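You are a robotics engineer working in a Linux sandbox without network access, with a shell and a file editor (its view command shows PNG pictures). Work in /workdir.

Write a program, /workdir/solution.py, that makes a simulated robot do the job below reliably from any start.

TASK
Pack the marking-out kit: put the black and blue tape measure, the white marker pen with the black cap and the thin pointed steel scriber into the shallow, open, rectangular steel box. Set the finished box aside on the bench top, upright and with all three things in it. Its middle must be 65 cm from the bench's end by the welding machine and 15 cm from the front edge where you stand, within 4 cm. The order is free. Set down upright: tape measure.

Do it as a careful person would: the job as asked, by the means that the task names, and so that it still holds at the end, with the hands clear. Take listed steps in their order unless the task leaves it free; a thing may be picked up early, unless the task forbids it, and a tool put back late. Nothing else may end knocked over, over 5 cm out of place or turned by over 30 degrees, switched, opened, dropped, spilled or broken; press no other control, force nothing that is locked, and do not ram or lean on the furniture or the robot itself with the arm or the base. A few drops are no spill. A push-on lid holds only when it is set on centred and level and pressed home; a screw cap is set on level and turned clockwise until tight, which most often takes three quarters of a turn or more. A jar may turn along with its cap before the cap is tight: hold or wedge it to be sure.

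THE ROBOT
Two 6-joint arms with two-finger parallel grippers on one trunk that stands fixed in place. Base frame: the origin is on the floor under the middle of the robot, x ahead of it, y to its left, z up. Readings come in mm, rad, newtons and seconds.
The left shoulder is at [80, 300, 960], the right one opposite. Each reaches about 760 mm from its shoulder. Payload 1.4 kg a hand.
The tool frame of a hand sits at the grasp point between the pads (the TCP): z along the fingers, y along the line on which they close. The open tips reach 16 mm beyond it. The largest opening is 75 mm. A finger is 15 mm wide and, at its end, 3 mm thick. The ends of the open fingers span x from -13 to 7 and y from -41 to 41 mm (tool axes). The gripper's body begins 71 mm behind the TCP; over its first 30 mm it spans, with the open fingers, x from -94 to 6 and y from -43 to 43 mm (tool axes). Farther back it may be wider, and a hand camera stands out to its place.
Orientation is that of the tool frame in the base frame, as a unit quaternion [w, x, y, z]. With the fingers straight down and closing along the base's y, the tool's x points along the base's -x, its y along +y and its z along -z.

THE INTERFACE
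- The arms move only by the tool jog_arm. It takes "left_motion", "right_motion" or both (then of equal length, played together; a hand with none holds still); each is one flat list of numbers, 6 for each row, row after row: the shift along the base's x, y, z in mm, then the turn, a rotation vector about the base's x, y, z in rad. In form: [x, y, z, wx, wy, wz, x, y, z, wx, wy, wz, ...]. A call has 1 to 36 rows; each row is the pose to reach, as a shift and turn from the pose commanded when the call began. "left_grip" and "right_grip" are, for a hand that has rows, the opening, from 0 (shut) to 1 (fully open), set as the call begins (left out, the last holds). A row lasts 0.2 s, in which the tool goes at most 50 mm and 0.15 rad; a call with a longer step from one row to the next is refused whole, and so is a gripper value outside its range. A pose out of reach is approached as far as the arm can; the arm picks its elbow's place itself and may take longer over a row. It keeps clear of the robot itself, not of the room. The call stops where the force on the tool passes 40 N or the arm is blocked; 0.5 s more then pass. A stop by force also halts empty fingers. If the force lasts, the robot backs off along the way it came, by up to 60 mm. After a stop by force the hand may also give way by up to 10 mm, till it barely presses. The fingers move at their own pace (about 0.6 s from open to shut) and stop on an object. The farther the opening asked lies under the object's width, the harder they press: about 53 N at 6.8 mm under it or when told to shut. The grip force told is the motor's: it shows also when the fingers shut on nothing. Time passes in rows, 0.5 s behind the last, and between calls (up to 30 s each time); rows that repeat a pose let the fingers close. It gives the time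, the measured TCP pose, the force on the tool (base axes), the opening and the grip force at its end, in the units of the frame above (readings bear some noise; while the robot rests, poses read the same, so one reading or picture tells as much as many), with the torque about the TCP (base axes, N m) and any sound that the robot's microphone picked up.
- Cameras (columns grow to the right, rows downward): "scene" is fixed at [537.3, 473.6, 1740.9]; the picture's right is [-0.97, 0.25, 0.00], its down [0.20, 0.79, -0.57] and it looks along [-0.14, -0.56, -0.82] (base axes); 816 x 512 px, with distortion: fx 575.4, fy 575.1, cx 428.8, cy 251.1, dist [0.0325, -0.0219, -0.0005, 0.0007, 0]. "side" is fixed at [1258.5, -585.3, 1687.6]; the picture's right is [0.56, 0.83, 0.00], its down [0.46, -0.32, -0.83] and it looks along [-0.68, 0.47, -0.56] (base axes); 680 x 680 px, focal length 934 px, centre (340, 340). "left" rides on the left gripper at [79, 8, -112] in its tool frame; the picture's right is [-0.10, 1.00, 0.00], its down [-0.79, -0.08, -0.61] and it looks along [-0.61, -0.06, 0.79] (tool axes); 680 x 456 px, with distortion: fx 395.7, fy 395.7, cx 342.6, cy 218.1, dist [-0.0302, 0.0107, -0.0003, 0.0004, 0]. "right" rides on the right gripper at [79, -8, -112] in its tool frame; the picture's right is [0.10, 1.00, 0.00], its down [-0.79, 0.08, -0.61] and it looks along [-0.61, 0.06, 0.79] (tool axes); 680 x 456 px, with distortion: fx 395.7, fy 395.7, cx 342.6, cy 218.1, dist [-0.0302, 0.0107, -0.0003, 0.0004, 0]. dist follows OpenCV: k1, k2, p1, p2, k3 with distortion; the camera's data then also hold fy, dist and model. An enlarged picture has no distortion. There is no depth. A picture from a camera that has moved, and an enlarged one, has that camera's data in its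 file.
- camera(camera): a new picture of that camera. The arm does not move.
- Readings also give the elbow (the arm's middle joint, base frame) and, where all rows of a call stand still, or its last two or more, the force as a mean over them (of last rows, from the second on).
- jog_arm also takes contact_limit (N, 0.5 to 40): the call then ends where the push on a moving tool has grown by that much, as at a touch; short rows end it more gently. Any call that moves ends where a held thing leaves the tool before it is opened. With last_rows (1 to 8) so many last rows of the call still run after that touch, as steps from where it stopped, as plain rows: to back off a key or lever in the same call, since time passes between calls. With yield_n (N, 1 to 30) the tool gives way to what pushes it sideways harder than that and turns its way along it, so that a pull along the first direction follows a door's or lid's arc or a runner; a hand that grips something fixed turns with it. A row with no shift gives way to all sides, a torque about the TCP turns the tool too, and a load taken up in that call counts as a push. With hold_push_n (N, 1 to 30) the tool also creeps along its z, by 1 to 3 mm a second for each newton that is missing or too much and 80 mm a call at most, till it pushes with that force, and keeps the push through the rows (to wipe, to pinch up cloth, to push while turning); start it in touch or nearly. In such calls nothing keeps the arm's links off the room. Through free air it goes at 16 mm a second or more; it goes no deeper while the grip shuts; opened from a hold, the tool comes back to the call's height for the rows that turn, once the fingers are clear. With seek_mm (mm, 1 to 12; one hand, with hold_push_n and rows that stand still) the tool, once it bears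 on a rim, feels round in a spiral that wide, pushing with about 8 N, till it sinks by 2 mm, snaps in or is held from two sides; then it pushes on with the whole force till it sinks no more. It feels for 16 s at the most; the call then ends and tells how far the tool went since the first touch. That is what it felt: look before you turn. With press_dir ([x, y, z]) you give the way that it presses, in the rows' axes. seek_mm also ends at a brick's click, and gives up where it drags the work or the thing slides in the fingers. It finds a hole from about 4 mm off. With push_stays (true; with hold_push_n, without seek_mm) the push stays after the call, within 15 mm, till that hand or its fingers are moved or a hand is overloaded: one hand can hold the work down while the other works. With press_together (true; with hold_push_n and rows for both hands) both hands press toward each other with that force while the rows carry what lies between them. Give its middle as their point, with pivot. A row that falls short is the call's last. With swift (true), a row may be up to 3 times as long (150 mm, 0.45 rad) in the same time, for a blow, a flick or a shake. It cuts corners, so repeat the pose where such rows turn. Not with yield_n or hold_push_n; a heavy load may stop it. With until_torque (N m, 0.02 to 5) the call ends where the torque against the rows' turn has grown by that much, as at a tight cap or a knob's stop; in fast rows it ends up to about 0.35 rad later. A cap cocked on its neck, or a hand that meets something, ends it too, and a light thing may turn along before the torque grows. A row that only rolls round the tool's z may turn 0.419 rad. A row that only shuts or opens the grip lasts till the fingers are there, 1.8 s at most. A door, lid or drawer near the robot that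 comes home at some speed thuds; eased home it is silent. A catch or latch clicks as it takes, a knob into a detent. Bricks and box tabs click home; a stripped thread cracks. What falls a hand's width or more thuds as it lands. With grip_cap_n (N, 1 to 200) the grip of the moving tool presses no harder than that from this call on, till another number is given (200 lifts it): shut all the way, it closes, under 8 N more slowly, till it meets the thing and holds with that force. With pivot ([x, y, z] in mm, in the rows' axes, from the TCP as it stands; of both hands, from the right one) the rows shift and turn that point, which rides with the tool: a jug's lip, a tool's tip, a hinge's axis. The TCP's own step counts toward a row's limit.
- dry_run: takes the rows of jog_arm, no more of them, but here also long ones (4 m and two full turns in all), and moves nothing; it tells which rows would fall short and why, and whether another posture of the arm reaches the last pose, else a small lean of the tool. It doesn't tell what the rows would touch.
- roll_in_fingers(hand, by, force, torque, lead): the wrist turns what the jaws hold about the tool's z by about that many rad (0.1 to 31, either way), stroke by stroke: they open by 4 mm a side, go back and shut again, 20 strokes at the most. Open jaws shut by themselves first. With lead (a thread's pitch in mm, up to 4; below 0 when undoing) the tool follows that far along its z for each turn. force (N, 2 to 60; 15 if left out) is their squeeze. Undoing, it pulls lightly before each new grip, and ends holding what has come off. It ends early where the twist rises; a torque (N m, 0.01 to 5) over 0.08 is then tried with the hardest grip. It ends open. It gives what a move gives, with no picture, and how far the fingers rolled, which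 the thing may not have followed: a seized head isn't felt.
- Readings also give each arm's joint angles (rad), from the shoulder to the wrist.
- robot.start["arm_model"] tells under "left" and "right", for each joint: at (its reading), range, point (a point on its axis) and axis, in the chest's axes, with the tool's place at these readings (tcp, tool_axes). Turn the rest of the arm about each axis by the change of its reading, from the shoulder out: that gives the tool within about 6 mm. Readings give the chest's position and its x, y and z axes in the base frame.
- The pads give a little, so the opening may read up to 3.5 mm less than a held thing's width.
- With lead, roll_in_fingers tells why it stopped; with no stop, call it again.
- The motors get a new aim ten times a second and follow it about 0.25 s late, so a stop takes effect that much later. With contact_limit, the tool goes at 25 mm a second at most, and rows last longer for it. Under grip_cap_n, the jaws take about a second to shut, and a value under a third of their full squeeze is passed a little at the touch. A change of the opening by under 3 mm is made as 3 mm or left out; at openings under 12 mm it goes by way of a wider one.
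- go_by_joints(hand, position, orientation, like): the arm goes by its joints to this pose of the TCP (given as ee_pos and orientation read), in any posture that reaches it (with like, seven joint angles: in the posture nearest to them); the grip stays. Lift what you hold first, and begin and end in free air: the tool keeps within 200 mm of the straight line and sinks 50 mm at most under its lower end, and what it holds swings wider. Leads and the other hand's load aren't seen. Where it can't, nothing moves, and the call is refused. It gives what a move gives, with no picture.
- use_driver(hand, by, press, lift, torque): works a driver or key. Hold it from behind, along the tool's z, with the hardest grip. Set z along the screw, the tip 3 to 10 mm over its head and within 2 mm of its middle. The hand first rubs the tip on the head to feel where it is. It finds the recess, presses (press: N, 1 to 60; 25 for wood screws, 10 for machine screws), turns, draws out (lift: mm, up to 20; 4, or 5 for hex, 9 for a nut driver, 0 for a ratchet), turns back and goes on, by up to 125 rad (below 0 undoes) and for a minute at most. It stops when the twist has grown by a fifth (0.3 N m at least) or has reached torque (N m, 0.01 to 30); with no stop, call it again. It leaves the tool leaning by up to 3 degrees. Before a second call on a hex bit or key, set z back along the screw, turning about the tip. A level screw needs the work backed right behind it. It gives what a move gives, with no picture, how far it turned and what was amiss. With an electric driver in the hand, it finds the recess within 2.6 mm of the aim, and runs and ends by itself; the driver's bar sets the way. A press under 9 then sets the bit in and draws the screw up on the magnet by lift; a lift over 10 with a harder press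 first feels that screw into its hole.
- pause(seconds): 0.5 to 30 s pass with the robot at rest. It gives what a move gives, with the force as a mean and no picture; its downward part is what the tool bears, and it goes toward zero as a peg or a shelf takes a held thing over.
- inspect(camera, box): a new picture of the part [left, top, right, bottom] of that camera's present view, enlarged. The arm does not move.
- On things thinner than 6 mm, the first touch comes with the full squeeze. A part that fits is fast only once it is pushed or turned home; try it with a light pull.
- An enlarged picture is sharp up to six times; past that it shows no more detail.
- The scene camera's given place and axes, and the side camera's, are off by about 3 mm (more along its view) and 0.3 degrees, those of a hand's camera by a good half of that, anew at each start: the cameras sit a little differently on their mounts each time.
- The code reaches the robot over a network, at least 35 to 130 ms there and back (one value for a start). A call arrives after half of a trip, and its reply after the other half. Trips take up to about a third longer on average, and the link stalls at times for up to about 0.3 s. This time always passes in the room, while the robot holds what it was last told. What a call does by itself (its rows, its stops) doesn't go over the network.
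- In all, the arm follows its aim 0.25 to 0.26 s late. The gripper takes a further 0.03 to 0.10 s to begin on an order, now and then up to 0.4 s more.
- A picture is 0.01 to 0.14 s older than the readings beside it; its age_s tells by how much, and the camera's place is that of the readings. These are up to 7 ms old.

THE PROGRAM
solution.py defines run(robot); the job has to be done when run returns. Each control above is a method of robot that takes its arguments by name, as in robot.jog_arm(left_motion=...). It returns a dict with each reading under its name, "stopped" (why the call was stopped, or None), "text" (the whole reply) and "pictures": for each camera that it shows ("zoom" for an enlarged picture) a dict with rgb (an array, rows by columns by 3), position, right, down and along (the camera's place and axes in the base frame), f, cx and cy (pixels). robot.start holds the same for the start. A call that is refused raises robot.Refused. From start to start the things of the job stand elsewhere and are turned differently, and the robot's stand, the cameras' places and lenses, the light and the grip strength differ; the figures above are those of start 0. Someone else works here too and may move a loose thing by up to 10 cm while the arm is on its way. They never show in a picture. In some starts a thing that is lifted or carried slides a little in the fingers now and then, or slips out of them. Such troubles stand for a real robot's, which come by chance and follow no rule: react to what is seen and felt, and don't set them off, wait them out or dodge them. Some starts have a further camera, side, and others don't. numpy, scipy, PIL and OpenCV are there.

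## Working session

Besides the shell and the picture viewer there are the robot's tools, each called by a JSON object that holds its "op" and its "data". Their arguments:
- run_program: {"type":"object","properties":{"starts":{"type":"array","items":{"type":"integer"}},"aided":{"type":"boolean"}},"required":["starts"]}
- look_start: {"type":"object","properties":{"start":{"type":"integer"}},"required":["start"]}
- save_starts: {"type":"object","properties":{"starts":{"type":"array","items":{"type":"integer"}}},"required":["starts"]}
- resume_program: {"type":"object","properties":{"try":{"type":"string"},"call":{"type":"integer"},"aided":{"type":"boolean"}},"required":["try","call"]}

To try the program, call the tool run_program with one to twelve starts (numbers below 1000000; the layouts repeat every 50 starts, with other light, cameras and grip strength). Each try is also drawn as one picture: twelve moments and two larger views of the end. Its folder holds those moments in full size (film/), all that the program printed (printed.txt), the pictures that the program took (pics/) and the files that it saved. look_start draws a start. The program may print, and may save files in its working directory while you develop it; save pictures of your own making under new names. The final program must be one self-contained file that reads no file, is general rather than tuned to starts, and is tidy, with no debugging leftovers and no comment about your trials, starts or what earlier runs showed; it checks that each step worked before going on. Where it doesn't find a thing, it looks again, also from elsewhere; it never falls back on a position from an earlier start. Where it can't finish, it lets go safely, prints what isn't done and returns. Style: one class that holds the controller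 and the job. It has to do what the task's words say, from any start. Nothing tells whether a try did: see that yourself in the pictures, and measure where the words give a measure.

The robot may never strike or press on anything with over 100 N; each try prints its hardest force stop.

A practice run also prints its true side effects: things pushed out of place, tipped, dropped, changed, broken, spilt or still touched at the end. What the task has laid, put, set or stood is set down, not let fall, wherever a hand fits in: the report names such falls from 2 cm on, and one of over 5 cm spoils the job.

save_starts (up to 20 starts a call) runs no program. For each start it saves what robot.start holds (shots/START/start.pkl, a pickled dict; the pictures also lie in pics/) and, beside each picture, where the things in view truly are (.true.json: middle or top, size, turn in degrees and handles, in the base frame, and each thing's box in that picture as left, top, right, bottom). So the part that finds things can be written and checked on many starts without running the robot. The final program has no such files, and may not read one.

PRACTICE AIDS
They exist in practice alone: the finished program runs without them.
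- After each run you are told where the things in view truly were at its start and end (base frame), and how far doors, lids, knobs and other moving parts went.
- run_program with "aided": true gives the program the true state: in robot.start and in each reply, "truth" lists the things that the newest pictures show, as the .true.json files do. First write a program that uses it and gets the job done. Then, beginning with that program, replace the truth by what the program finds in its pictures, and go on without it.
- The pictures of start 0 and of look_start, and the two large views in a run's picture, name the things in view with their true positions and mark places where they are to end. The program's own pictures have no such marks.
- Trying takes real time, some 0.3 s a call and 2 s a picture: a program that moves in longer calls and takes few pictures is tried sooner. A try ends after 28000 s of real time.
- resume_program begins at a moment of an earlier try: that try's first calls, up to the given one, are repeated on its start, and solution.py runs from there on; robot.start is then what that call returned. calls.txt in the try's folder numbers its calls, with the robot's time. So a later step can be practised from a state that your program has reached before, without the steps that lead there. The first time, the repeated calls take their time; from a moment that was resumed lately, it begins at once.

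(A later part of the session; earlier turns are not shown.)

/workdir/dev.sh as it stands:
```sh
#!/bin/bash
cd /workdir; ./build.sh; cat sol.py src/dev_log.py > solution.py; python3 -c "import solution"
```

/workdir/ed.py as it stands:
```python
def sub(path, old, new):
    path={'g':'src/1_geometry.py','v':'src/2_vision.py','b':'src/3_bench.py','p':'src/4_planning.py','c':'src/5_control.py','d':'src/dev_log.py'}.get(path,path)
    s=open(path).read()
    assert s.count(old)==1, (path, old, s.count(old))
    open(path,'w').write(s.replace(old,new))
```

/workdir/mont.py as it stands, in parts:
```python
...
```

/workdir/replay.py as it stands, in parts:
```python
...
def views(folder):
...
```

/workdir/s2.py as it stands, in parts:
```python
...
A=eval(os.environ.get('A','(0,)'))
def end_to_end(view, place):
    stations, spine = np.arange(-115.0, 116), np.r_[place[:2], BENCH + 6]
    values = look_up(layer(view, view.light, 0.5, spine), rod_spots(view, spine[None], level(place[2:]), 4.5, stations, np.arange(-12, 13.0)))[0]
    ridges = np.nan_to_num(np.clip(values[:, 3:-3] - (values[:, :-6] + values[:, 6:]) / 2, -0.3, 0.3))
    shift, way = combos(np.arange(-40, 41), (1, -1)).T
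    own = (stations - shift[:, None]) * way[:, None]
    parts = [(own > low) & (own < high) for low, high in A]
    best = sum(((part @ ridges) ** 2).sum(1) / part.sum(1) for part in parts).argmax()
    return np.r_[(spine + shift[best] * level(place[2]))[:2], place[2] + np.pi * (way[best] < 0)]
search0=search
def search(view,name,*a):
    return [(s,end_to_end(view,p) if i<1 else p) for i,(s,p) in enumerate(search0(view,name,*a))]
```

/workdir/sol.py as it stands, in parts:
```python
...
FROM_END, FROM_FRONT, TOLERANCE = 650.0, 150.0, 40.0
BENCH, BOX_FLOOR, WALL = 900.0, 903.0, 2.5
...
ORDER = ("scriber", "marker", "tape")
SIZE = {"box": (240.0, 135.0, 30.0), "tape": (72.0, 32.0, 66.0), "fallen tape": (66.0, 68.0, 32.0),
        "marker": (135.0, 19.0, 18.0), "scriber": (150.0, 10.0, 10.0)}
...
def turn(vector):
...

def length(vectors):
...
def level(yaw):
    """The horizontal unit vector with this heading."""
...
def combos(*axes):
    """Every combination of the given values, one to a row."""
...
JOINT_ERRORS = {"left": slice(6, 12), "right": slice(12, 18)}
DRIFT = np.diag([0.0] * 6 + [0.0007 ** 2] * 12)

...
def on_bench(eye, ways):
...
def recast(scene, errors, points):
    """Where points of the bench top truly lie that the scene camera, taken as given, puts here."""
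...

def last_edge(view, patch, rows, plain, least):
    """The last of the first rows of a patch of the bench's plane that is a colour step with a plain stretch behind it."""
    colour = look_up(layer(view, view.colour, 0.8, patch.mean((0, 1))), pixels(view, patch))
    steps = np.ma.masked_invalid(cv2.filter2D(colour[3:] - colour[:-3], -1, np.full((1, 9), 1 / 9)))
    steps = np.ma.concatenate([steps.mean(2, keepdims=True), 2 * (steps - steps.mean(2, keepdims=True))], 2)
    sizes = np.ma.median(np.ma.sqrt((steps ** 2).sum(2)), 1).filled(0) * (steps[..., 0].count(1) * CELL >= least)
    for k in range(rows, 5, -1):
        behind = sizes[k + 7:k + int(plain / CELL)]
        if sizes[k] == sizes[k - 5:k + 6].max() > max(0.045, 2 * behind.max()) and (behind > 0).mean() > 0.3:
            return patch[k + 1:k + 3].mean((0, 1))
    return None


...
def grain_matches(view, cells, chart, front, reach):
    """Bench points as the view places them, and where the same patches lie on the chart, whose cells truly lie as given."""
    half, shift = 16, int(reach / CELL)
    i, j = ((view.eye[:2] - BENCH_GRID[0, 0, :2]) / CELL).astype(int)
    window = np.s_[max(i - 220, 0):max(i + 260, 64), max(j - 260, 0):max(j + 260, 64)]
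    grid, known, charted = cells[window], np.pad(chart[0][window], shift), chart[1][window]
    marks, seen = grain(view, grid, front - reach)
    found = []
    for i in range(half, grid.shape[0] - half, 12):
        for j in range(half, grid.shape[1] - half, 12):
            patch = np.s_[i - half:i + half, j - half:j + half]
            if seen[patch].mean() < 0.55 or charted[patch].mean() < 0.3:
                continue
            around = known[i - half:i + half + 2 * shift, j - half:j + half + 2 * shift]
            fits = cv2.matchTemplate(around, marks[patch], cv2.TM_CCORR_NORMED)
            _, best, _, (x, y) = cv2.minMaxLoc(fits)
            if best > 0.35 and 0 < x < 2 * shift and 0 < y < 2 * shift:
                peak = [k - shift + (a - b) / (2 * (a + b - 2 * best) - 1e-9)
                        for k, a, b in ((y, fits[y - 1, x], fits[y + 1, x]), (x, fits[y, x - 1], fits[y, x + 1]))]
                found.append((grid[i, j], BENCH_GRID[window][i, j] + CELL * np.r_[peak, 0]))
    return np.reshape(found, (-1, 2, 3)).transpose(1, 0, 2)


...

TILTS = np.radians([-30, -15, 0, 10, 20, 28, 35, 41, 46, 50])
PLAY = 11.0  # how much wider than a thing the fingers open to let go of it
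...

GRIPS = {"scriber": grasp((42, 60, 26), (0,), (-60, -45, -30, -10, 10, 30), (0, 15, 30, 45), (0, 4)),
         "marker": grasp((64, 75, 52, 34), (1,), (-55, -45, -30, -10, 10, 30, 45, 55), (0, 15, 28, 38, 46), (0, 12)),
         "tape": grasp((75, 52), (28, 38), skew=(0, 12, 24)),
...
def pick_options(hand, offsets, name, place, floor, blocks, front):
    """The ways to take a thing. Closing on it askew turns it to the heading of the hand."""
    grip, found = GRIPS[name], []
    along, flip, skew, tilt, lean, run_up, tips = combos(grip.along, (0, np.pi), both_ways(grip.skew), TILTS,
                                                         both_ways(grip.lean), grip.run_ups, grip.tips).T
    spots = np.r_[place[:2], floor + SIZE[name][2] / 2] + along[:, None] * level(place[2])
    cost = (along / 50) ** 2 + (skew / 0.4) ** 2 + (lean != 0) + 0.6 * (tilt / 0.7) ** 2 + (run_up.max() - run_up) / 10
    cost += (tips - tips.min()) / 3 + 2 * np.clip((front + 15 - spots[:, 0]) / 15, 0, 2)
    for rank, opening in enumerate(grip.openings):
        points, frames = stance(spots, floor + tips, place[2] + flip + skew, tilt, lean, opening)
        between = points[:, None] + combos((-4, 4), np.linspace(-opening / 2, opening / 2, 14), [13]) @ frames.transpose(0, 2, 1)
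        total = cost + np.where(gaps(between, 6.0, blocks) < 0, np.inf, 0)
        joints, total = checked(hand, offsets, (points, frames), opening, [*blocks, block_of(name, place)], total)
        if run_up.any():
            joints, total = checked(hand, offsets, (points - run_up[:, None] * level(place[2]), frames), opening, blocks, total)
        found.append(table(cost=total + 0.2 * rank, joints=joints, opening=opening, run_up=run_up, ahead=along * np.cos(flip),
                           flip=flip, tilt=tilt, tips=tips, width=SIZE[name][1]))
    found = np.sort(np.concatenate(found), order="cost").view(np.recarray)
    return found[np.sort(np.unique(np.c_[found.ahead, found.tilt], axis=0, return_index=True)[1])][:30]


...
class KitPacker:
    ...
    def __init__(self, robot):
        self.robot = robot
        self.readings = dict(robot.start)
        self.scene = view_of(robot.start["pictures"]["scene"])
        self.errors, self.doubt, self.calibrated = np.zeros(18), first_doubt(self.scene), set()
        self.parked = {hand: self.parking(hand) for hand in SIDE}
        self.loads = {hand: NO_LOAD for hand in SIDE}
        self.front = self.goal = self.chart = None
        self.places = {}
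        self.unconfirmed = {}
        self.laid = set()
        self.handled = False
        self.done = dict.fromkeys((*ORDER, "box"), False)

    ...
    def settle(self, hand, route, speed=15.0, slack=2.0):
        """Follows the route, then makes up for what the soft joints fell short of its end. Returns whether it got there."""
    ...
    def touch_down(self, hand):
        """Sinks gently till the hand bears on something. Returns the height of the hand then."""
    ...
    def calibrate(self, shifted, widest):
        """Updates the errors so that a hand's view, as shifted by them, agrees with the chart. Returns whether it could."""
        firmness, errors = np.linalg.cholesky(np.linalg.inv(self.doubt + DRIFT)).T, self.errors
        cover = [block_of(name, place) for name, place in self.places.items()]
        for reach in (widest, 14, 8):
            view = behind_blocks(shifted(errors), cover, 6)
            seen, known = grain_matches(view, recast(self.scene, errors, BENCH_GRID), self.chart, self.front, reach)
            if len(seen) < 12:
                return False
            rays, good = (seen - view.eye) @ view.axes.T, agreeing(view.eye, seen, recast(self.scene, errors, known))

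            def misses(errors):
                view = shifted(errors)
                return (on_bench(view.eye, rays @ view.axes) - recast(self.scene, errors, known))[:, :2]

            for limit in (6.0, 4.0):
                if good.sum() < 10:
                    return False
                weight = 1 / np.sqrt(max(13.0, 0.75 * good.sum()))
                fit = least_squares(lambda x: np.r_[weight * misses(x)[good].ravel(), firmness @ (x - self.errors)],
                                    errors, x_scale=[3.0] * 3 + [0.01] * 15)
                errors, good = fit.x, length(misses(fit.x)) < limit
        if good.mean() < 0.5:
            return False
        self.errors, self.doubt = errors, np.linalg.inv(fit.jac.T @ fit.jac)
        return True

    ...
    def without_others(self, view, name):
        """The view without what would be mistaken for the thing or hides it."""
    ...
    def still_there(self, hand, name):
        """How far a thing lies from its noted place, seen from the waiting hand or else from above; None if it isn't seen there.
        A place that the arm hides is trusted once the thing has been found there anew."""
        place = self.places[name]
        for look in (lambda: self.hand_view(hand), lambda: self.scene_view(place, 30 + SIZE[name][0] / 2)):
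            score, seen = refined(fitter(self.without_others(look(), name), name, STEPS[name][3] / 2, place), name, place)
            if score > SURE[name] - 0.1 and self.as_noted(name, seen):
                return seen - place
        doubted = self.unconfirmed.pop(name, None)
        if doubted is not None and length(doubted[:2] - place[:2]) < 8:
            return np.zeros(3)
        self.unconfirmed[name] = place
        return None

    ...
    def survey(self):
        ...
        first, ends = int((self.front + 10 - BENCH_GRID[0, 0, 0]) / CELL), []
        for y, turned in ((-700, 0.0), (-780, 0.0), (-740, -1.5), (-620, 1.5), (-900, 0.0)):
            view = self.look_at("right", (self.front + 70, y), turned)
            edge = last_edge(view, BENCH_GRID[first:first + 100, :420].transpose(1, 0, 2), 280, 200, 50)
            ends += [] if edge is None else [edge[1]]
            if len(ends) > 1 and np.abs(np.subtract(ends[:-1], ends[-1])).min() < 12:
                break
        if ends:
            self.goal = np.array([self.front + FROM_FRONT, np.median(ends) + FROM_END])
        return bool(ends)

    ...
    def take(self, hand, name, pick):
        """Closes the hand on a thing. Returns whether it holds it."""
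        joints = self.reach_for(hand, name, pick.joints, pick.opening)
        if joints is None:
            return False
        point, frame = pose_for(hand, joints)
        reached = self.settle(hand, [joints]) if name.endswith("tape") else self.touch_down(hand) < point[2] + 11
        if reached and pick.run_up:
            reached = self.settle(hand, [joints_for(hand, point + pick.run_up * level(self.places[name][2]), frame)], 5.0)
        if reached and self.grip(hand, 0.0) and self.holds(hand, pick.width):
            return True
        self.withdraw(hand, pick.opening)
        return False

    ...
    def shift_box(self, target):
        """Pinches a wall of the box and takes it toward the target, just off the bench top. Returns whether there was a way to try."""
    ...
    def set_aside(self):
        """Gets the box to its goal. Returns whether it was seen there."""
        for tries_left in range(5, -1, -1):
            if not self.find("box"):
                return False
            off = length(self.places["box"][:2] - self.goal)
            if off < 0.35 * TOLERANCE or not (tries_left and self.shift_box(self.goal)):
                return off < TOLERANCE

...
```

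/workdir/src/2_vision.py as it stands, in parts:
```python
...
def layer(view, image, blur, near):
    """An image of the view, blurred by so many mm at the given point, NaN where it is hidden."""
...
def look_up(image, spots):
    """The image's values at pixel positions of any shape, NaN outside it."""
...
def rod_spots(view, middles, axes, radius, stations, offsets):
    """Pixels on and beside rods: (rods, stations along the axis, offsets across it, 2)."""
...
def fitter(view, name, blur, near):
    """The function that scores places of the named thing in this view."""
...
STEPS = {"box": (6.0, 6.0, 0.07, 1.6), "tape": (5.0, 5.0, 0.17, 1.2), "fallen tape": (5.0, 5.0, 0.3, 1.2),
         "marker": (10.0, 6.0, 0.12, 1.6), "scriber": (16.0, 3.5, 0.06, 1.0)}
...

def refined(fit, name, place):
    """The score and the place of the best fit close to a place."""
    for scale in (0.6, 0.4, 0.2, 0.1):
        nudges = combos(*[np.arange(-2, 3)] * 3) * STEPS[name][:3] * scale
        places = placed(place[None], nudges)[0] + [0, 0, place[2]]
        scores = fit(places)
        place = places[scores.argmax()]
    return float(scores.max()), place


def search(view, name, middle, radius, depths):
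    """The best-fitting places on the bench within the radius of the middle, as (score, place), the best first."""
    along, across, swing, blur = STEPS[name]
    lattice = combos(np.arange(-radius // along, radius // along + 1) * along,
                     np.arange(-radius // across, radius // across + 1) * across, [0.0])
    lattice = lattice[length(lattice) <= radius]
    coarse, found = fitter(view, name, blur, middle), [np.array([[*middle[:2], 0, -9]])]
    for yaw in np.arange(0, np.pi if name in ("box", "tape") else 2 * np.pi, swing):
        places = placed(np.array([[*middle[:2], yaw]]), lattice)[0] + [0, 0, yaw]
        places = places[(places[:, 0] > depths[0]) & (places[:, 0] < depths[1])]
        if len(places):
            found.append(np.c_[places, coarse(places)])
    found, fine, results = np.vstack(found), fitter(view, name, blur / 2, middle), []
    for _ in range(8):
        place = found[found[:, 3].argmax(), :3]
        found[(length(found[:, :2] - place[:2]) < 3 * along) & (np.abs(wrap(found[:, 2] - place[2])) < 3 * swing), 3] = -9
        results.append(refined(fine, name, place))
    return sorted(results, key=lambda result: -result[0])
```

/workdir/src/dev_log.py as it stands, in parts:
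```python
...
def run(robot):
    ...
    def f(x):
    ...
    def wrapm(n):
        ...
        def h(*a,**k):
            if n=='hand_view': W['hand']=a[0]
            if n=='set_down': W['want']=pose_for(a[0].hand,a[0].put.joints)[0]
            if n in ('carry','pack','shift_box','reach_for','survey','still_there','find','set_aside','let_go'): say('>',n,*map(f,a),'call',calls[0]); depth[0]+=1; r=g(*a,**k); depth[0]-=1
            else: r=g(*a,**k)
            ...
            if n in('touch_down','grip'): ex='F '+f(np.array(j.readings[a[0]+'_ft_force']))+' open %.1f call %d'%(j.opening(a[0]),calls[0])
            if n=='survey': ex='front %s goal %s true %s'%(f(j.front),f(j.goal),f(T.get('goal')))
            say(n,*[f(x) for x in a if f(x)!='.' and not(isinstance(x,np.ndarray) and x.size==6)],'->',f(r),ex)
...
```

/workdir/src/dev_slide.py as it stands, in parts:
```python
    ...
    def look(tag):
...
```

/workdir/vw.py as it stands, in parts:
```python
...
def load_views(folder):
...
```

```bash
cd /workdir; cat > e.py <<'E'
from ed import sub
sub('v','''def refined(fit, name, place):
    """The score and the place of the best fit close to a place."""
''','''def end_to_end(view, place):
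    """The scriber's place on the line of a fit: where a handle and a point, each of one profile, explain the most."""
    stations, middle = np.arange(-115.0, 116), np.r_[place[:2], BENCH + 6]
    spots = rod_spots(view, middle[None], level(place[2:]), 4.5, stations, np.arange(-12.0, 13))
    values = look_up(layer(view, view.light, 0.5, middle), spots)[0]
    ridges = np.nan_to_num(np.clip(values[:, 3:-3] - (values[:, :-6] + values[:, 6:]) / 2, -0.3, 0.3))
    shift, way = combos(np.arange(-40, 41), (1, -1)).T
    own = (stations - shift[:, None]) * way[:, None]
    parts = [(own > low) & (own < high) for low, high in ((-75, 42), (42, 72))]
    best = sum(((part @ ridges) ** 2).sum(1) / part.sum(1) for part in parts).argmax()
    return np.r_[(middle + shift[best] * level(place[2]))[:2], place[2] + np.pi * (way[best] < 0)]


def refined(view, name, place):
    """The score and the place of the best fit close to a place."""
    fit = fitter(view, name, STEPS[name][3] / 2, place)
''')
sub('v','    return float(scores.max()), place\n','    return float(scores.max()), end_to_end(view, place) if name == "scriber" else place\n')
sub('v','found, fine, results = np.vstack(found), fitter(view, name, blur / 2, middle), []','found, results = np.vstack(found), []')
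sub('v','refined(fine, name, place)','refined(view, name, place)')
sub('c','refined(fitter(self.without_others(look(), name), name, STEPS[name][3] / 2, place), name, place)','refined(self.without_others(look(), name), name, place)')
sub('b','0.0007 ** 2','0.002 ** 2')
sub('c','max(13.0, 0.75 * good.sum())','max(36.0, 2.0 * good.sum())')
sub('b','''def last_edge(''','''def charted(scene, errors, points):
    """The reverse of recast."""
    return on_bench(scene.eye, (points - scene.eye - errors[:3]) @ turn(errors[3:6]))


def last_edge(''')
sub('b','grid, known, charted = cells','grid, known, trusted = cells')
sub('b','charted[patch]','trusted[patch]')
sub('c','self.goal = np.array([self.front + FROM_FRONT, np.median(ends) + FROM_END])','self.goal = charted(self.scene, self.errors, np.array([self.front + FROM_FRONT, np.median(ends) + FROM_END, BENCH]))')
sub('c','''            off = length(self.places["box"][:2] - self.goal)
            if off < 0.35 * TOLERANCE or not (tries_left and self.shift_box(self.goal)):''','''            goal = recast(self.scene, self.errors, self.goal)[:2]
            off = length(self.places["box"][:2] - goal)
            if off < 0.35 * TOLERANCE or not (tries_left and self.shift_box(goal)):''')
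sub('c','''        reached = self.settle(hand, [joints]) if name.endswith("tape") else self.touch_down(hand) < point[2] + 11
''','''        if name.endswith("tape"):
            reached = self.settle(hand, [joints])
        else:
            reached = self.touch_down(hand) < point[2] + self.leeway
            self.leeway += 3 * (not reached and self.leeway < 18)
''')
sub('c','''        self.handled = False
        self.done''','''        self.leeway = 11.0  # how far over the bench, as reckoned, fingers may come to bear and still close
        self.handled = False
        self.done''')
sub('p','28, 35, 41, 46, 50]','28, 35, 41, 46, 50, 53]')
sub('p','(-60, -45, -30, -10, 10, 30)','(-68, -60, -45, -30, -10, 10, 30)')
sub('p','(-55, -45, -30, -10, 10, 30, 45, 55)','(-62, -55, -45, -30, -10, 10, 30, 45, 55, 62)')
sub('p','''    cost += (tips - tips.min()) / 3 + 2 * np.clip((front + 15 - spots[:, 0]) / 15, 0, 2)
''','''    cost += (tips - tips.min()) / 3 + 2 * np.clip((front + 15 - spots[:, 0]) / 15, 0, 2)
    cost += np.maximum(np.abs(along) - 0.41 * SIZE[name][0], 0)
''')
sub('d',"f(j.goal)","f(recast(j.scene,j.errors,j.goal)[:2])")
E
python3 e.py; ./dev.sh; cat p2.py | head -60
```

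```text
from sol import *
from common import load
from multiprocessing import Pool
import sys,time
def tp(t): return np.r_[t['centre'][:2],np.radians(t['yaw'])]
def mk(i):
    s,T=load(i); j=KitPacker.__new__(KitPacker); j.front=T['edge']+10; j.goal=np.array([j.front+150,T['end']+650])
    j.places={n:tp(T[n]) for n in ('box',)+ORDER}; j.errors=np.zeros(18)
    return j
def free(j,n,p):
    o=outlines(n,p[None]); ob=[block_of(m,q) for m,q in j.places.items() if m!=n]
    return gaps(o,0.,ob)[0]>8 and o[...,0].min()>j.front+3 and o[...,0].max()<j.front+FREE_DEPTH and all(gaps(outlines(m,q[None]),0.,[block_of(n,p)])[0]>8 for m,q in j.places.items() if m!=n)
def shift(j,target,out):
    inside,outside=([block_of(n,j.places[n]) for n in names] for names in (j.contents(),j.loose()))
    P=[(o,h) for h in SIDE for o in shift_options(h,np.zeros(6),j.places['box'],target,inside,outside,j.front)[:1]]
    if not P: out.append('bNONE'+str(j.places['box'].round(1))); return False
    o,h=min(P,key=lambda p:p[0].cost); out.append('b%s%.0f'%(h[0].upper(),o.cost)); j.note('box',o.place); return True
def pack(j,n,out):
    for _ in range(5):
        f=j.form_of(n)
        if j.in_box(n): return True
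        p=j.choose(f)
        if p is None and 'room' not in out and f in j.loose() and gaps(outlines("box", j.places['box'][None]), 0.0, [block_of(f,j.places[f])])[0] < 50:
            out.append('room')
            if shift(j,away_from(block_of(f,j.places[f]),j.places['box'],j.front),out): continue
        if p is None: out.append(f[0]+'NONE'+str(j.places[f].round(1))); return False
        out.append('%s%s%s%.0f'%(f[0],p.hand[0].upper(),'>' if p.floor>900 else '^' if p.name!=f else '~',p.put.cost))
        del j.places[f]; j.places[p.name]=p.put.place
    return j.in_box(n)
def one(a):
    i,mode,seed=a; j=mk(i); out=[]; rng=np.random.default_rng(i*100+seed); t0=time.time(); ok=True
    for n in ORDER:
        if mode=='fallen' and n=='tape':
            a=j.places.pop('tape')
            while True:
                p=np.r_[a[:2]+(j.places['box'][:2]-a[:2])*rng.uniform(0,.8)+rng.normal(0,25,2),rng.uniform(0,6.28)]
                if free(j,'fallen tape',p): break
            j.places['fallen tape']=p
        if mode=='moved' and n==ORDER[seed%3] or mode=='box' and n=='scriber':
            m='box' if mode=='box' else n
            for _ in range(100):
                p=j.places[m]+np.r_[level(rng.uniform(0,6.28))[:2]*rng.uniform(50,100),rng.normal(0,.3)]
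                if free(j,m,p): j.places[m]=p; break
        ok&=pack(j,n,out)
    for _ in range(4):
        if length(j.places['box'][:2]-j.goal)<14: break
        if not shift(j,j.goal,out): ok=False; break
    return ok,'%2d %d '%(i,j.front)+' '.join(out)+' %.0fs'%(time.time()-t0)
if __name__=='__main__':
    with Pool(2) as p: R=p.map(one,[(i,sys.argv[1],s) for i in range(50) for s in range(int(sys.argv[2]))])
    print(sum(r[0] for r in R),len(R),'relays',sum('~' in r[1] for r in R))
    for ok,t in R:
        if not ok or len(sys.argv)>3: print('  ' if ok else 'XX',t)
```

```bash
cd /workdir; python3 - <<'E'
from ed import sub
sub('p2.py',"    for n in ORDER:\n        if mode=='fallen'","    if mode=='far':\n        j.front+=14; j.goal[0]+=14\n        for p in j.places.values(): p[0]+=14\n    for n in ORDER:\n        if mode=='fallen'")
E
export OMP_NUM_THREADS=1 OPENBLAS_NUM_THREADS=1; time python3 p2.py far 1; python3 p2.py moved 3
```

```text
50 50 relays 0
147 150 relays 0
XX 11 460 sL>2 mNONE[729.8  97.3   1.3] tR>0 bR2 4s
XX 25 510 sL>3 mNONE[ 7.925e+02  1.940e+01 -4.000e-01] tR>2 bL4 4s
XX 32 460 sL>2 mNONE[748.1  96.3   1.4] tR>0 bL3 4s
real	1m54.256s
user	3m21.446s
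sys	0m1.723s
```

```bash
cd /workdir; cat > t4.py <<'E'
from vw import *
import glob,re
for p in sorted(glob.glob('runs/0*/views.pkl')):
    f=p.split('/')[1]
    if f[:3]<sys.argv[1]: continue
    V=load_views(f); L=open(f'runs/{f}/log.txt').read()
    for name in ORDER+('box',):
        m=re.search(r'> (carry %s|%s).*?grip \w+ 0.00'%(name,'shift_box' if name=='box' else 'zzz'),L,re.S)
        last=max(map(int,re.findall(r'view (\d+) call',L[:m.end()] if m else L)))
        T=[(k,v[2][name]) for k,v in enumerate(V[:last+1]) if name in v[2]]
        for (k,a),(k2,b) in zip(T,T[1:]):
            if length(a[:2]-b[:2])>12: print(f,name,'view',k2,'of',last,a.round(1),b.round(1))
E
python3 t4.py 008
```

```text
011_start7 box view 32 of 34 [551.   -6.    3.1 915. ] [545.  79.   3. 915.]
011_start7 box view 33 of 34 [545.  79.   3. 915.] [555. 121.   3. 915.]
013_start104 box view 40 of 56 [ 517. -108.   -3.  915.] [519.  -74.   -2.9 915. ]
013_start104 box view 42 of 56 [519.  -74.   -2.9 915. ] [ 510.  -244.    -3.1  915. ]
013_start104 box view 47 of 56 [ 510.  -255.    -3.1  915. ] [ 499. -341.    3.  915.]
013_start111 box view 70 of 88 [527.  -60.    1.8 915. ] [506.  -18.    1.6 963. ]
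013_start111 box view 72 of 88 [506.  -18.    1.6 962. ] [544.  -71.    1.6 928. ]
013_start111 box view 73 of 88 [544.  -71.    1.6 928. ] [542.  -24.    1.3 946. ]
013_start111 box view 76 of 88 [545.  -23.    1.3 915. ] [507.   22.    1.1 915. ]
017_start175 box view 45 of 109 [567.   16.    1.7 915. ] [585.   11.    1.8 915. ]
017_start175 box view 89 of 109 [589.   10.    1.9 915. ] [579.   26.    1.9 915. ]
018_start189 marker view 24 of 31 [619.  192.   -1.7 909. ] [561.  191.   -2.6 908. ]
```

{"op": "run_program", "data": {"starts": [175,183,206,207,208,209,210,211,212,213,214,215], "aided": true}}

```text
start 175: the program ran to its end; ended at 442 s after 197 calls; force stops 0; side effects: none; picture: runs/019_start175/film.png
truly, at the start (base frame, mm): tape measure middle [599.0, -239.0, 933.0], turned -81.0 degrees; steel tray top [571.0, 11.0, 903.0], turned 100.0 degrees; scriber middle [620.0, 321.0, 905.0], turned -121.0 degrees; steel tray middle [571.0, 11.0, 915.0], turned 100.0 degrees; marker pen middle [743.0, 47.0, 909.0], turned -22.0 degrees; front strip on the welding bench top [650.0, -70.0, 900.0], turned -90.0 degrees
truly, at the end (base frame, mm): tape measure middle [669.0, -229.0, 937.0], turned 24.0 degrees; steel tray top [658.0, -152.0, 903.0], turned 100.0 degrees; scriber middle [675.0, -123.0, 908.0], turned 113.0 degrees; steel tray middle [658.0, -152.0, 915.0], turned 100.0 degrees; marker pen middle [624.0, -139.0, 913.0], turned -86.0 degrees; front strip on the welding bench top [650.0, -70.0, 900.0], turned -90.0 degrees
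The kit is packed and set aside.

start 183: the program ran to its end; ended at 390 s after 167 calls; force stops 0; side effects: none; picture: runs/019_start183/film.png
truly, at the start (base frame, mm): tape measure middle [595.0, -246.0, 933.0], turned -92.0 degrees; steel tray top [515.0, 58.0, 903.0], turned 89.0 degrees; scriber middle [496.0, 286.0, 905.0], turned 97.0 degrees; steel tray middle [515.0, 58.0, 915.0], turned 89.0 degrees; marker pen middle [705.0, 318.0, 909.0], turned 46.0 degrees; front strip on the welding bench top [600.0, -20.0, 900.0], turned -90.0 degrees
truly, at the end (base frame, mm): tape measure middle [603.0, -187.0, 937.0], turned 180.0 degrees; steel tray top [610.0, -107.0, 903.0], turned 89.0 degrees; scriber middle [622.0, -79.0, 908.0], turned 105.0 degrees; steel tray middle [610.0, -107.0, 915.0], turned 89.0 degrees; marker pen middle [590.0, -88.0, 914.0], turned -77.0 degrees; front strip on the welding bench top [600.0, -20.0, 900.0], turned -90.0 degrees
The kit is packed and set aside.

start 206: the program ran to its end; ended at 379 s after 170 calls; force stops 0; side effects: none; picture: runs/019_start206/film.png
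truly, at the start (base frame, mm): tape measure middle [663.0, -202.0, 933.0], turned 46.0 degrees; steel tray top [574.0, 26.0, 903.0], turned 179.0 degrees; scriber middle [574.0, 381.0, 905.0], turned 25.0 degrees; steel tray middle [574.0, 26.0, 915.0], turned 179.0 degrees; marker pen middle [567.0, 239.0, 909.0], turned 56.0 degrees; front strip on the welding bench top [600.0, -20.0, 900.0], turned -90.0 degrees
truly, at the end (base frame, mm): tape measure middle [523.0, -114.0, 937.0], turned 88.0 degrees; steel tray top [601.0, -99.0, 903.0], turned 178.0 degrees; scriber middle [630.0, -80.0, 908.0], turned -17.0 degrees; steel tray middle [601.0, -99.0, 915.0], turned 178.0 degrees; marker pen middle [631.0, -127.0, 913.0], turned -10.0 degrees; front strip on the welding bench top [600.0, -20.0, 900.0], turned -90.0 degrees
The kit is packed and set aside.

start 207: the program ran to its end; ended at 343 s after 156 calls; force stops 0; side effects: none; picture: runs/019_start207/film.png
truly, at the start (base frame, mm): tape measure middle [551.0, -149.0, 933.0], turned -56.0 degrees; steel tray top [551.0, -6.0, 903.0], turned 180.0 degrees; scriber middle [520.0, 363.0, 905.0], turned 8.0 degrees; steel tray middle [551.0, -6.0, 915.0], turned 180.0 degrees; marker pen middle [720.0, 187.0, 909.0], turned -161.0 degrees; front strip on the welding bench top [600.0, -20.0, 900.0], turned -90.0 degrees
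truly, at the end (base frame, mm): tape measure middle [600.0, -126.0, 937.0], turned 0.0 degrees; steel tray top [608.0, -96.0, 903.0], turned -180.0 degrees; scriber middle [614.0, -87.0, 908.0], turned 1.0 degrees; steel tray middle [608.0, -96.0, 915.0], turned -180.0 degrees; marker pen middle [599.0, -56.0, 913.0], turned -179.0 degrees; front strip on the welding bench top [600.0, -20.0, 900.0], turned -90.0 degrees
The kit is packed and set aside.

start 208: the program ran to its end; ended at 371 s after 166 calls; force stops 0; side effects: none; picture: runs/019_start208/film.png
truly, at the start (base frame, mm): tape measure middle [447.0, -248.0, 933.0], turned -48.0 degrees; steel tray top [458.0, -36.0, 903.0], turned 93.0 degrees; scriber middle [488.0, 222.0, 905.0], turned 99.0 degrees; steel tray middle [458.0, -36.0, 915.0], turned 93.0 degrees; marker pen middle [604.0, 32.0, 909.0], turned -90.0 degrees; front strip on the welding bench top [500.0, -120.0, 900.0], turned -90.0 degrees
truly, at the end (base frame, mm): tape measure middle [505.0, -283.0, 937.0], turned 4.0 degrees; steel tray top [511.0, -203.0, 903.0], turned 94.0 degrees; scriber middle [489.0, -169.0, 908.0], turned 79.0 degrees; steel tray middle [511.0, -203.0, 915.0], turned 94.0 degrees; marker pen middle [532.0, -177.0, 913.0], turned -94.0 degrees; front strip on the welding bench top [500.0, -120.0, 900.0], turned -90.0 degrees
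The kit is packed and set aside.

start 209: the program ran to its end; ended at 358 s after 155 calls; force stops 0; side effects: none; picture: runs/019_start209/film.png
truly, at the start (base frame, mm): tape measure middle [529.0, -265.0, 933.0], turned 67.0 degrees; steel tray top [450.0, -20.0, 903.0], turned -90.0 degrees; scriber middle [465.0, 222.0, 905.0], turned -88.0 degrees; steel tray middle [450.0, -20.0, 915.0], turned -90.0 degrees; marker pen middle [620.0, 18.0, 909.0], turned 13.0 degrees; front strip on the welding bench top [500.0, -120.0, 900.0], turned -90.0 degrees
truly, at the end (base frame, mm): tape measure middle [515.0, -298.0, 937.0], turned 1.0 degrees; steel tray top [508.0, -220.0, 903.0], turned -89.0 degrees; scriber middle [477.0, -190.0, 908.0], turned 75.0 degrees; steel tray middle [508.0, -220.0, 915.0], turned -89.0 degrees; marker pen middle [522.0, -189.0, 913.0], turned -97.0 degrees; front strip on the welding bench top [500.0, -120.0, 900.0], turned -90.0 degrees
The kit is packed and set aside.

start 210: the program ran to its end; ended at 367 s after 165 calls; force stops 0; side effects: none; picture: runs/019_start210/film.png
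truly, at the start (base frame, mm): tape measure middle [585.0, -254.0, 933.0], turned 43.0 degrees; steel tray top [418.0, 32.0, 903.0], turned 89.0 degrees; scriber middle [503.0, 236.0, 905.0], turned -180.0 degrees; steel tray middle [418.0, 32.0, 915.0], turned 89.0 degrees; marker pen middle [573.0, 34.0, 909.0], turned 136.0 degrees; front strip on the welding bench top [500.0, -120.0, 900.0], turned -90.0 degrees
truly, at the end (base frame, mm): tape measure middle [504.0, -289.0, 937.0], turned -1.0 degrees; steel tray top [509.0, -210.0, 903.0], turned 89.0 degrees; scriber middle [527.0, -174.0, 908.0], turned 104.0 degrees; steel tray middle [509.0, -210.0, 915.0], turned 89.0 degrees; marker pen middle [499.0, -177.0, 913.0], turned 104.0 degrees; front strip on the welding bench top [500.0, -120.0, 900.0], turned -90.0 degrees
The kit is packed and set aside.

start 211: the program ran to its end; ended at 364 s after 162 calls; force stops 0; side effects: none; picture: runs/019_start211/film.png
truly, at the start (base frame, mm): tape measure middle [605.0, -276.0, 933.0], turned 29.0 degrees; steel tray top [527.0, -60.0, 903.0], turned 103.0 degrees; scriber middle [522.0, 225.0, 905.0], turned -50.0 degrees; steel tray middle [527.0, -60.0, 915.0], turned 103.0 degrees; marker pen middle [689.0, 132.0, 909.0], turned 94.0 degrees; front strip on the welding bench top [600.0, -120.0, 900.0], turned -90.0 degrees
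truly, at the end (base frame, mm): tape measure middle [592.0, -282.0, 937.0], turned -16.0 degrees; steel tray top [610.0, -207.0, 903.0], turned 73.0 degrees; scriber middle [634.0, -189.0, 908.0], turned -92.0 degrees; steel tray middle [610.0, -207.0, 915.0], turned 73.0 degrees; marker pen middle [595.0, -183.0, 913.0], turned 84.0 degrees; front strip on the welding bench top [600.0, -120.0, 900.0], turned -90.0 degrees
The kit is packed and set aside.

start 212: the program ran to its end; ended at 340 s after 152 calls; force stops 0; side effects: none; picture: runs/019_start212/film.png
truly, at the start (base frame, mm): tape measure middle [558.0, -271.0, 933.0], turned -26.0 degrees; steel tray top [449.0, -74.0, 903.0], turned -72.0 degrees; scriber middle [375.0, 240.0, 905.0], turned 86.0 degrees; steel tray middle [449.0, -74.0, 915.0], turned -72.0 degrees; marker pen middle [636.0, 40.0, 909.0], turned -161.0 degrees; front strip on the welding bench top [500.0, -120.0, 900.0], turned -90.0 degrees
truly, at the end (base frame, mm): tape measure middle [527.0, -272.0, 937.0], turned 19.0 degrees; steel tray top [507.0, -196.0, 903.0], turned -72.0 degrees; scriber middle [525.0, -162.0, 908.0], turned 123.0 degrees; steel tray middle [507.0, -196.0, 915.0], turned -72.0 degrees; marker pen middle [467.0, -173.0, 913.0], turned -72.0 degrees; front strip on the welding bench top [500.0, -120.0, 900.0], turned -90.0 degrees
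The kit is packed and set aside.

start 213: the program ran to its end; ended at 374 s after 157 calls; force stops 0; side effects: none; picture: runs/019_start213/film.png
truly, at the start (base frame, mm): tape measure middle [538.0, -218.0, 933.0], turned -64.0 degrees; steel tray top [460.0, -3.0, 903.0], turned 177.0 degrees; scriber middle [525.0, 302.0, 905.0], turned -103.0 degrees; steel tray middle [460.0, -3.0, 915.0], turned 177.0 degrees; marker pen middle [622.0, 278.0, 909.0], turned -66.0 degrees; front strip on the welding bench top [500.0, -20.0, 900.0], turned -90.0 degrees
truly, at the end (base frame, mm): tape measure middle [523.0, -129.0, 937.0], turned -2.0 degrees; steel tray top [510.0, -93.0, 903.0], turned 178.0 degrees; scriber middle [528.0, -84.0, 908.0], turned 179.0 degrees; steel tray middle [510.0, -93.0, 915.0], turned 178.0 degrees; marker pen middle [478.0, -55.0, 913.0], turned -2.0 degrees; front strip on the welding bench top [500.0, -20.0, 900.0], turned -90.0 degrees
The kit is packed and set aside.

start 214: the program ran to its end; ended at 352 s after 167 calls; force stops 0; side effects: none; picture: runs/019_start214/film.png
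truly, at the start (base frame, mm): tape measure middle [473.0, -339.0, 933.0], turned -121.0 degrees; steel tray top [493.0, -73.0, 903.0], turned 120.0 degrees; scriber middle [474.0, 232.0, 905.0], turned -60.0 degrees; steel tray middle [493.0, -73.0, 915.0], turned 120.0 degrees; marker pen middle [532.0, 116.0, 909.0], turned -167.0 degrees; front strip on the welding bench top [500.0, -170.0, 900.0], turned -90.0 degrees
truly, at the end (base frame, mm): tape measure middle [560.0, -318.0, 937.0], turned -147.0 degrees; steel tray top [515.0, -256.0, 903.0], turned 121.0 degrees; scriber middle [478.0, -243.0, 908.0], turned -43.0 degrees; steel tray middle [515.0, -256.0, 915.0], turned 121.0 degrees; marker pen middle [525.0, -214.0, 913.0], turned 121.0 degrees; front strip on the welding bench top [500.0, -170.0, 900.0], turned -90.0 degrees
The kit is packed and set aside.

start 215: the program ran to its end; ended at 396 s after 178 calls; force stops 0; side effects: none; picture: runs/019_start215/film.png
truly, at the start (base frame, mm): tape measure middle [402.0, -200.0, 933.0], turned 51.0 degrees; steel tray top [450.0, -20.0, 903.0], turned -90.0 degrees; scriber middle [468.0, 290.0, 905.0], turned -25.0 degrees; steel tray middle [450.0, -20.0, 915.0], turned -90.0 degrees; marker pen middle [608.0, 151.0, 909.0], turned -18.0 degrees; front strip on the welding bench top [500.0, -120.0, 900.0], turned -90.0 degrees
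truly, at the end (base frame, mm): tape measure middle [493.0, -281.0, 937.0], turned 0.0 degrees; steel tray top [507.0, -202.0, 903.0], turned -90.0 degrees; scriber middle [489.0, -176.0, 908.0], turned 75.0 degrees; steel tray middle [507.0, -202.0, 915.0], turned -90.0 degrees; marker pen middle [528.0, -168.0, 913.0], turned -97.0 degrees; front strip on the welding bench top [500.0, -120.0, 900.0], turned -90.0 degrees
The kit is packed and set aside.
```

```bash
cd /workdir; cat > sm.py <<'E'
import glob,re,sys,numpy as np
for p in sorted(q for pat in sys.argv[1:] for q in glob.glob(f'runs/{pat}/log.txt')):
    L=open(p).read(); ev=[]
    for l in L.split('\n'):
        l=l.strip()
        if m:=re.match(r'> (carry|shift_box) (\w+)',l+' x'.replace('x','')): ev.append(' '+(m[2][0].upper() if m[1]=='carry' else 'B'))
        elif l.startswith('> shift_box'): ev.append(' B')
        elif m:=re.match(r'touch \[(.*?)\]',l): t=eval(m[1]); ev.append('%+.0f'%t[2]+('(%.0f)'%np.hypot(*t[:2]) if np.hypot(*t[:2])>7 else ''))
        elif l.startswith('STOP'): ev.append('[slip]' if 'left the tool' in l else '[STOP]')
        elif l.startswith('SOUND'): ev.append('[snd]')
        elif l.startswith('set_down') and 'False' in l: ev.append('[nodown]')
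        elif l.startswith('reach_for') and 'None' in l: ev.append('[noreach]')
        elif l.startswith('still_there') and 'None' in l: ev.append('[gone]')
        elif l.startswith('settle') and 'False' in l: ev.append('~')
        elif l.startswith('find') and 'False' in l: ev.append('[lost %s]'%l.split()[1])
        elif l.startswith('plan') and ' 900.00' in l and 'None' not in l: ev.append('[bench]')
        elif l.startswith('Traceback'): ev.append('[CRASH]')
    g=re.search(r'goal (\[.*?\]) true (\[.*?\])',L); g=np.subtract(eval(g[1]),eval(g[2])).round().astype(int).tolist() if g else ''
    print(p[5:8],p[14:-8].ljust(4),''.join(ev),g,'cal %d/%d'%(len(re.findall('calibrate .* True',L)),len(re.findall('calibrate ',L))),re.findall(r'calls \d+',L)[-1:])
E
python3 sm.py '018*' '019*'; python3 vw.py 3 600 018_start189:22,23,24,25,26,27
```

```text
018 161   S+3+8(8) M+4+9 T-0 B B [5, -17] cal 18/25 ['calls 184']
018 166   S+2+3 M-1(7)+2 T-1 B [0, -7] cal 17/23 ['calls 155']
018 167   S-1-3 M-4+10 T-3 B [-3, -9] cal 19/23 ['calls 167']
018 175   S+2+2 B T+9 B [2, -2] cal 15/20 ['calls 168']
018 183   S+11+18[STOP] S+9+3 M+0-0 T[slip]~ T+9 B [-5, -9] cal 24/29 ['calls 237']
018 189   S+2+5(9) M-1-0 T+3 B [1, -11] cal 16/23 ['calls 169']
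018 200   S+0+1 M+0+0 T+5 B [0, -11] cal 23/23 ['calls 158']
018 201   S+0+5 M-1-2 T+2 B [-1, -11] cal 19/23 ['calls 157']
018 202   S+1+4 M-1+1 T+4 B [1, -7] cal 17/23 ['calls 161']
018 203   S+0-1 M-3+3 T+0 B [-3, 3] cal 20/23 ['calls 167']
018 204   S+3+4 M-2+4 T+7 B [0, -12] cal 20/23 ['calls 160']
018 205   S-0-1 M-2+3 T+3 B [-4, -6] cal 21/23 ['calls 176']
019 175   S[gone][noreach] S-0-1 M~[noreach] M-1+6 T+1 B [2, 2] cal 20/27 ['calls 197']
019 183   S+3+4 M-3-3 T+8 B [-4, -10] cal 19/23 ['calls 167']
019 206   S+1+1 M+0+1 T+3 B [-3, 1] cal 19/23 ['calls 170']
019 207   S-2+1 M-3-2 T-0 B [5, 5] cal 22/23 ['calls 156']
019 208   S+0+2 M+1+0 T+6 B [2, -3] cal 20/23 ['calls 166']
019 209   S+3+5 M+0+4 T+2 B [-8, -25] cal 18/23 ['calls 155']
019 210   S-1+1 M-4-2 T+15 B [-9, -13] cal 21/23 ['calls 165']
019 211   S+4+6 M+4+10 T+0 B [3, -7] cal 20/23 ['calls 162']
019 212   S-2-3 M+1+5 T+2 B [8, 4] cal 20/23 ['calls 152']
019 213   S-2+1 M-1+1 T-1 B [1, 9] cal 21/23 ['calls 157']
019 214   S-0-1 M-3-2 T-1 B [-5, -12] cal 24/25 ['calls 167']
019 215   S[gone][noreach] S-0+3 M-1+3 T+3 B [-2, -4] cal 23/25 ['calls 178']
```

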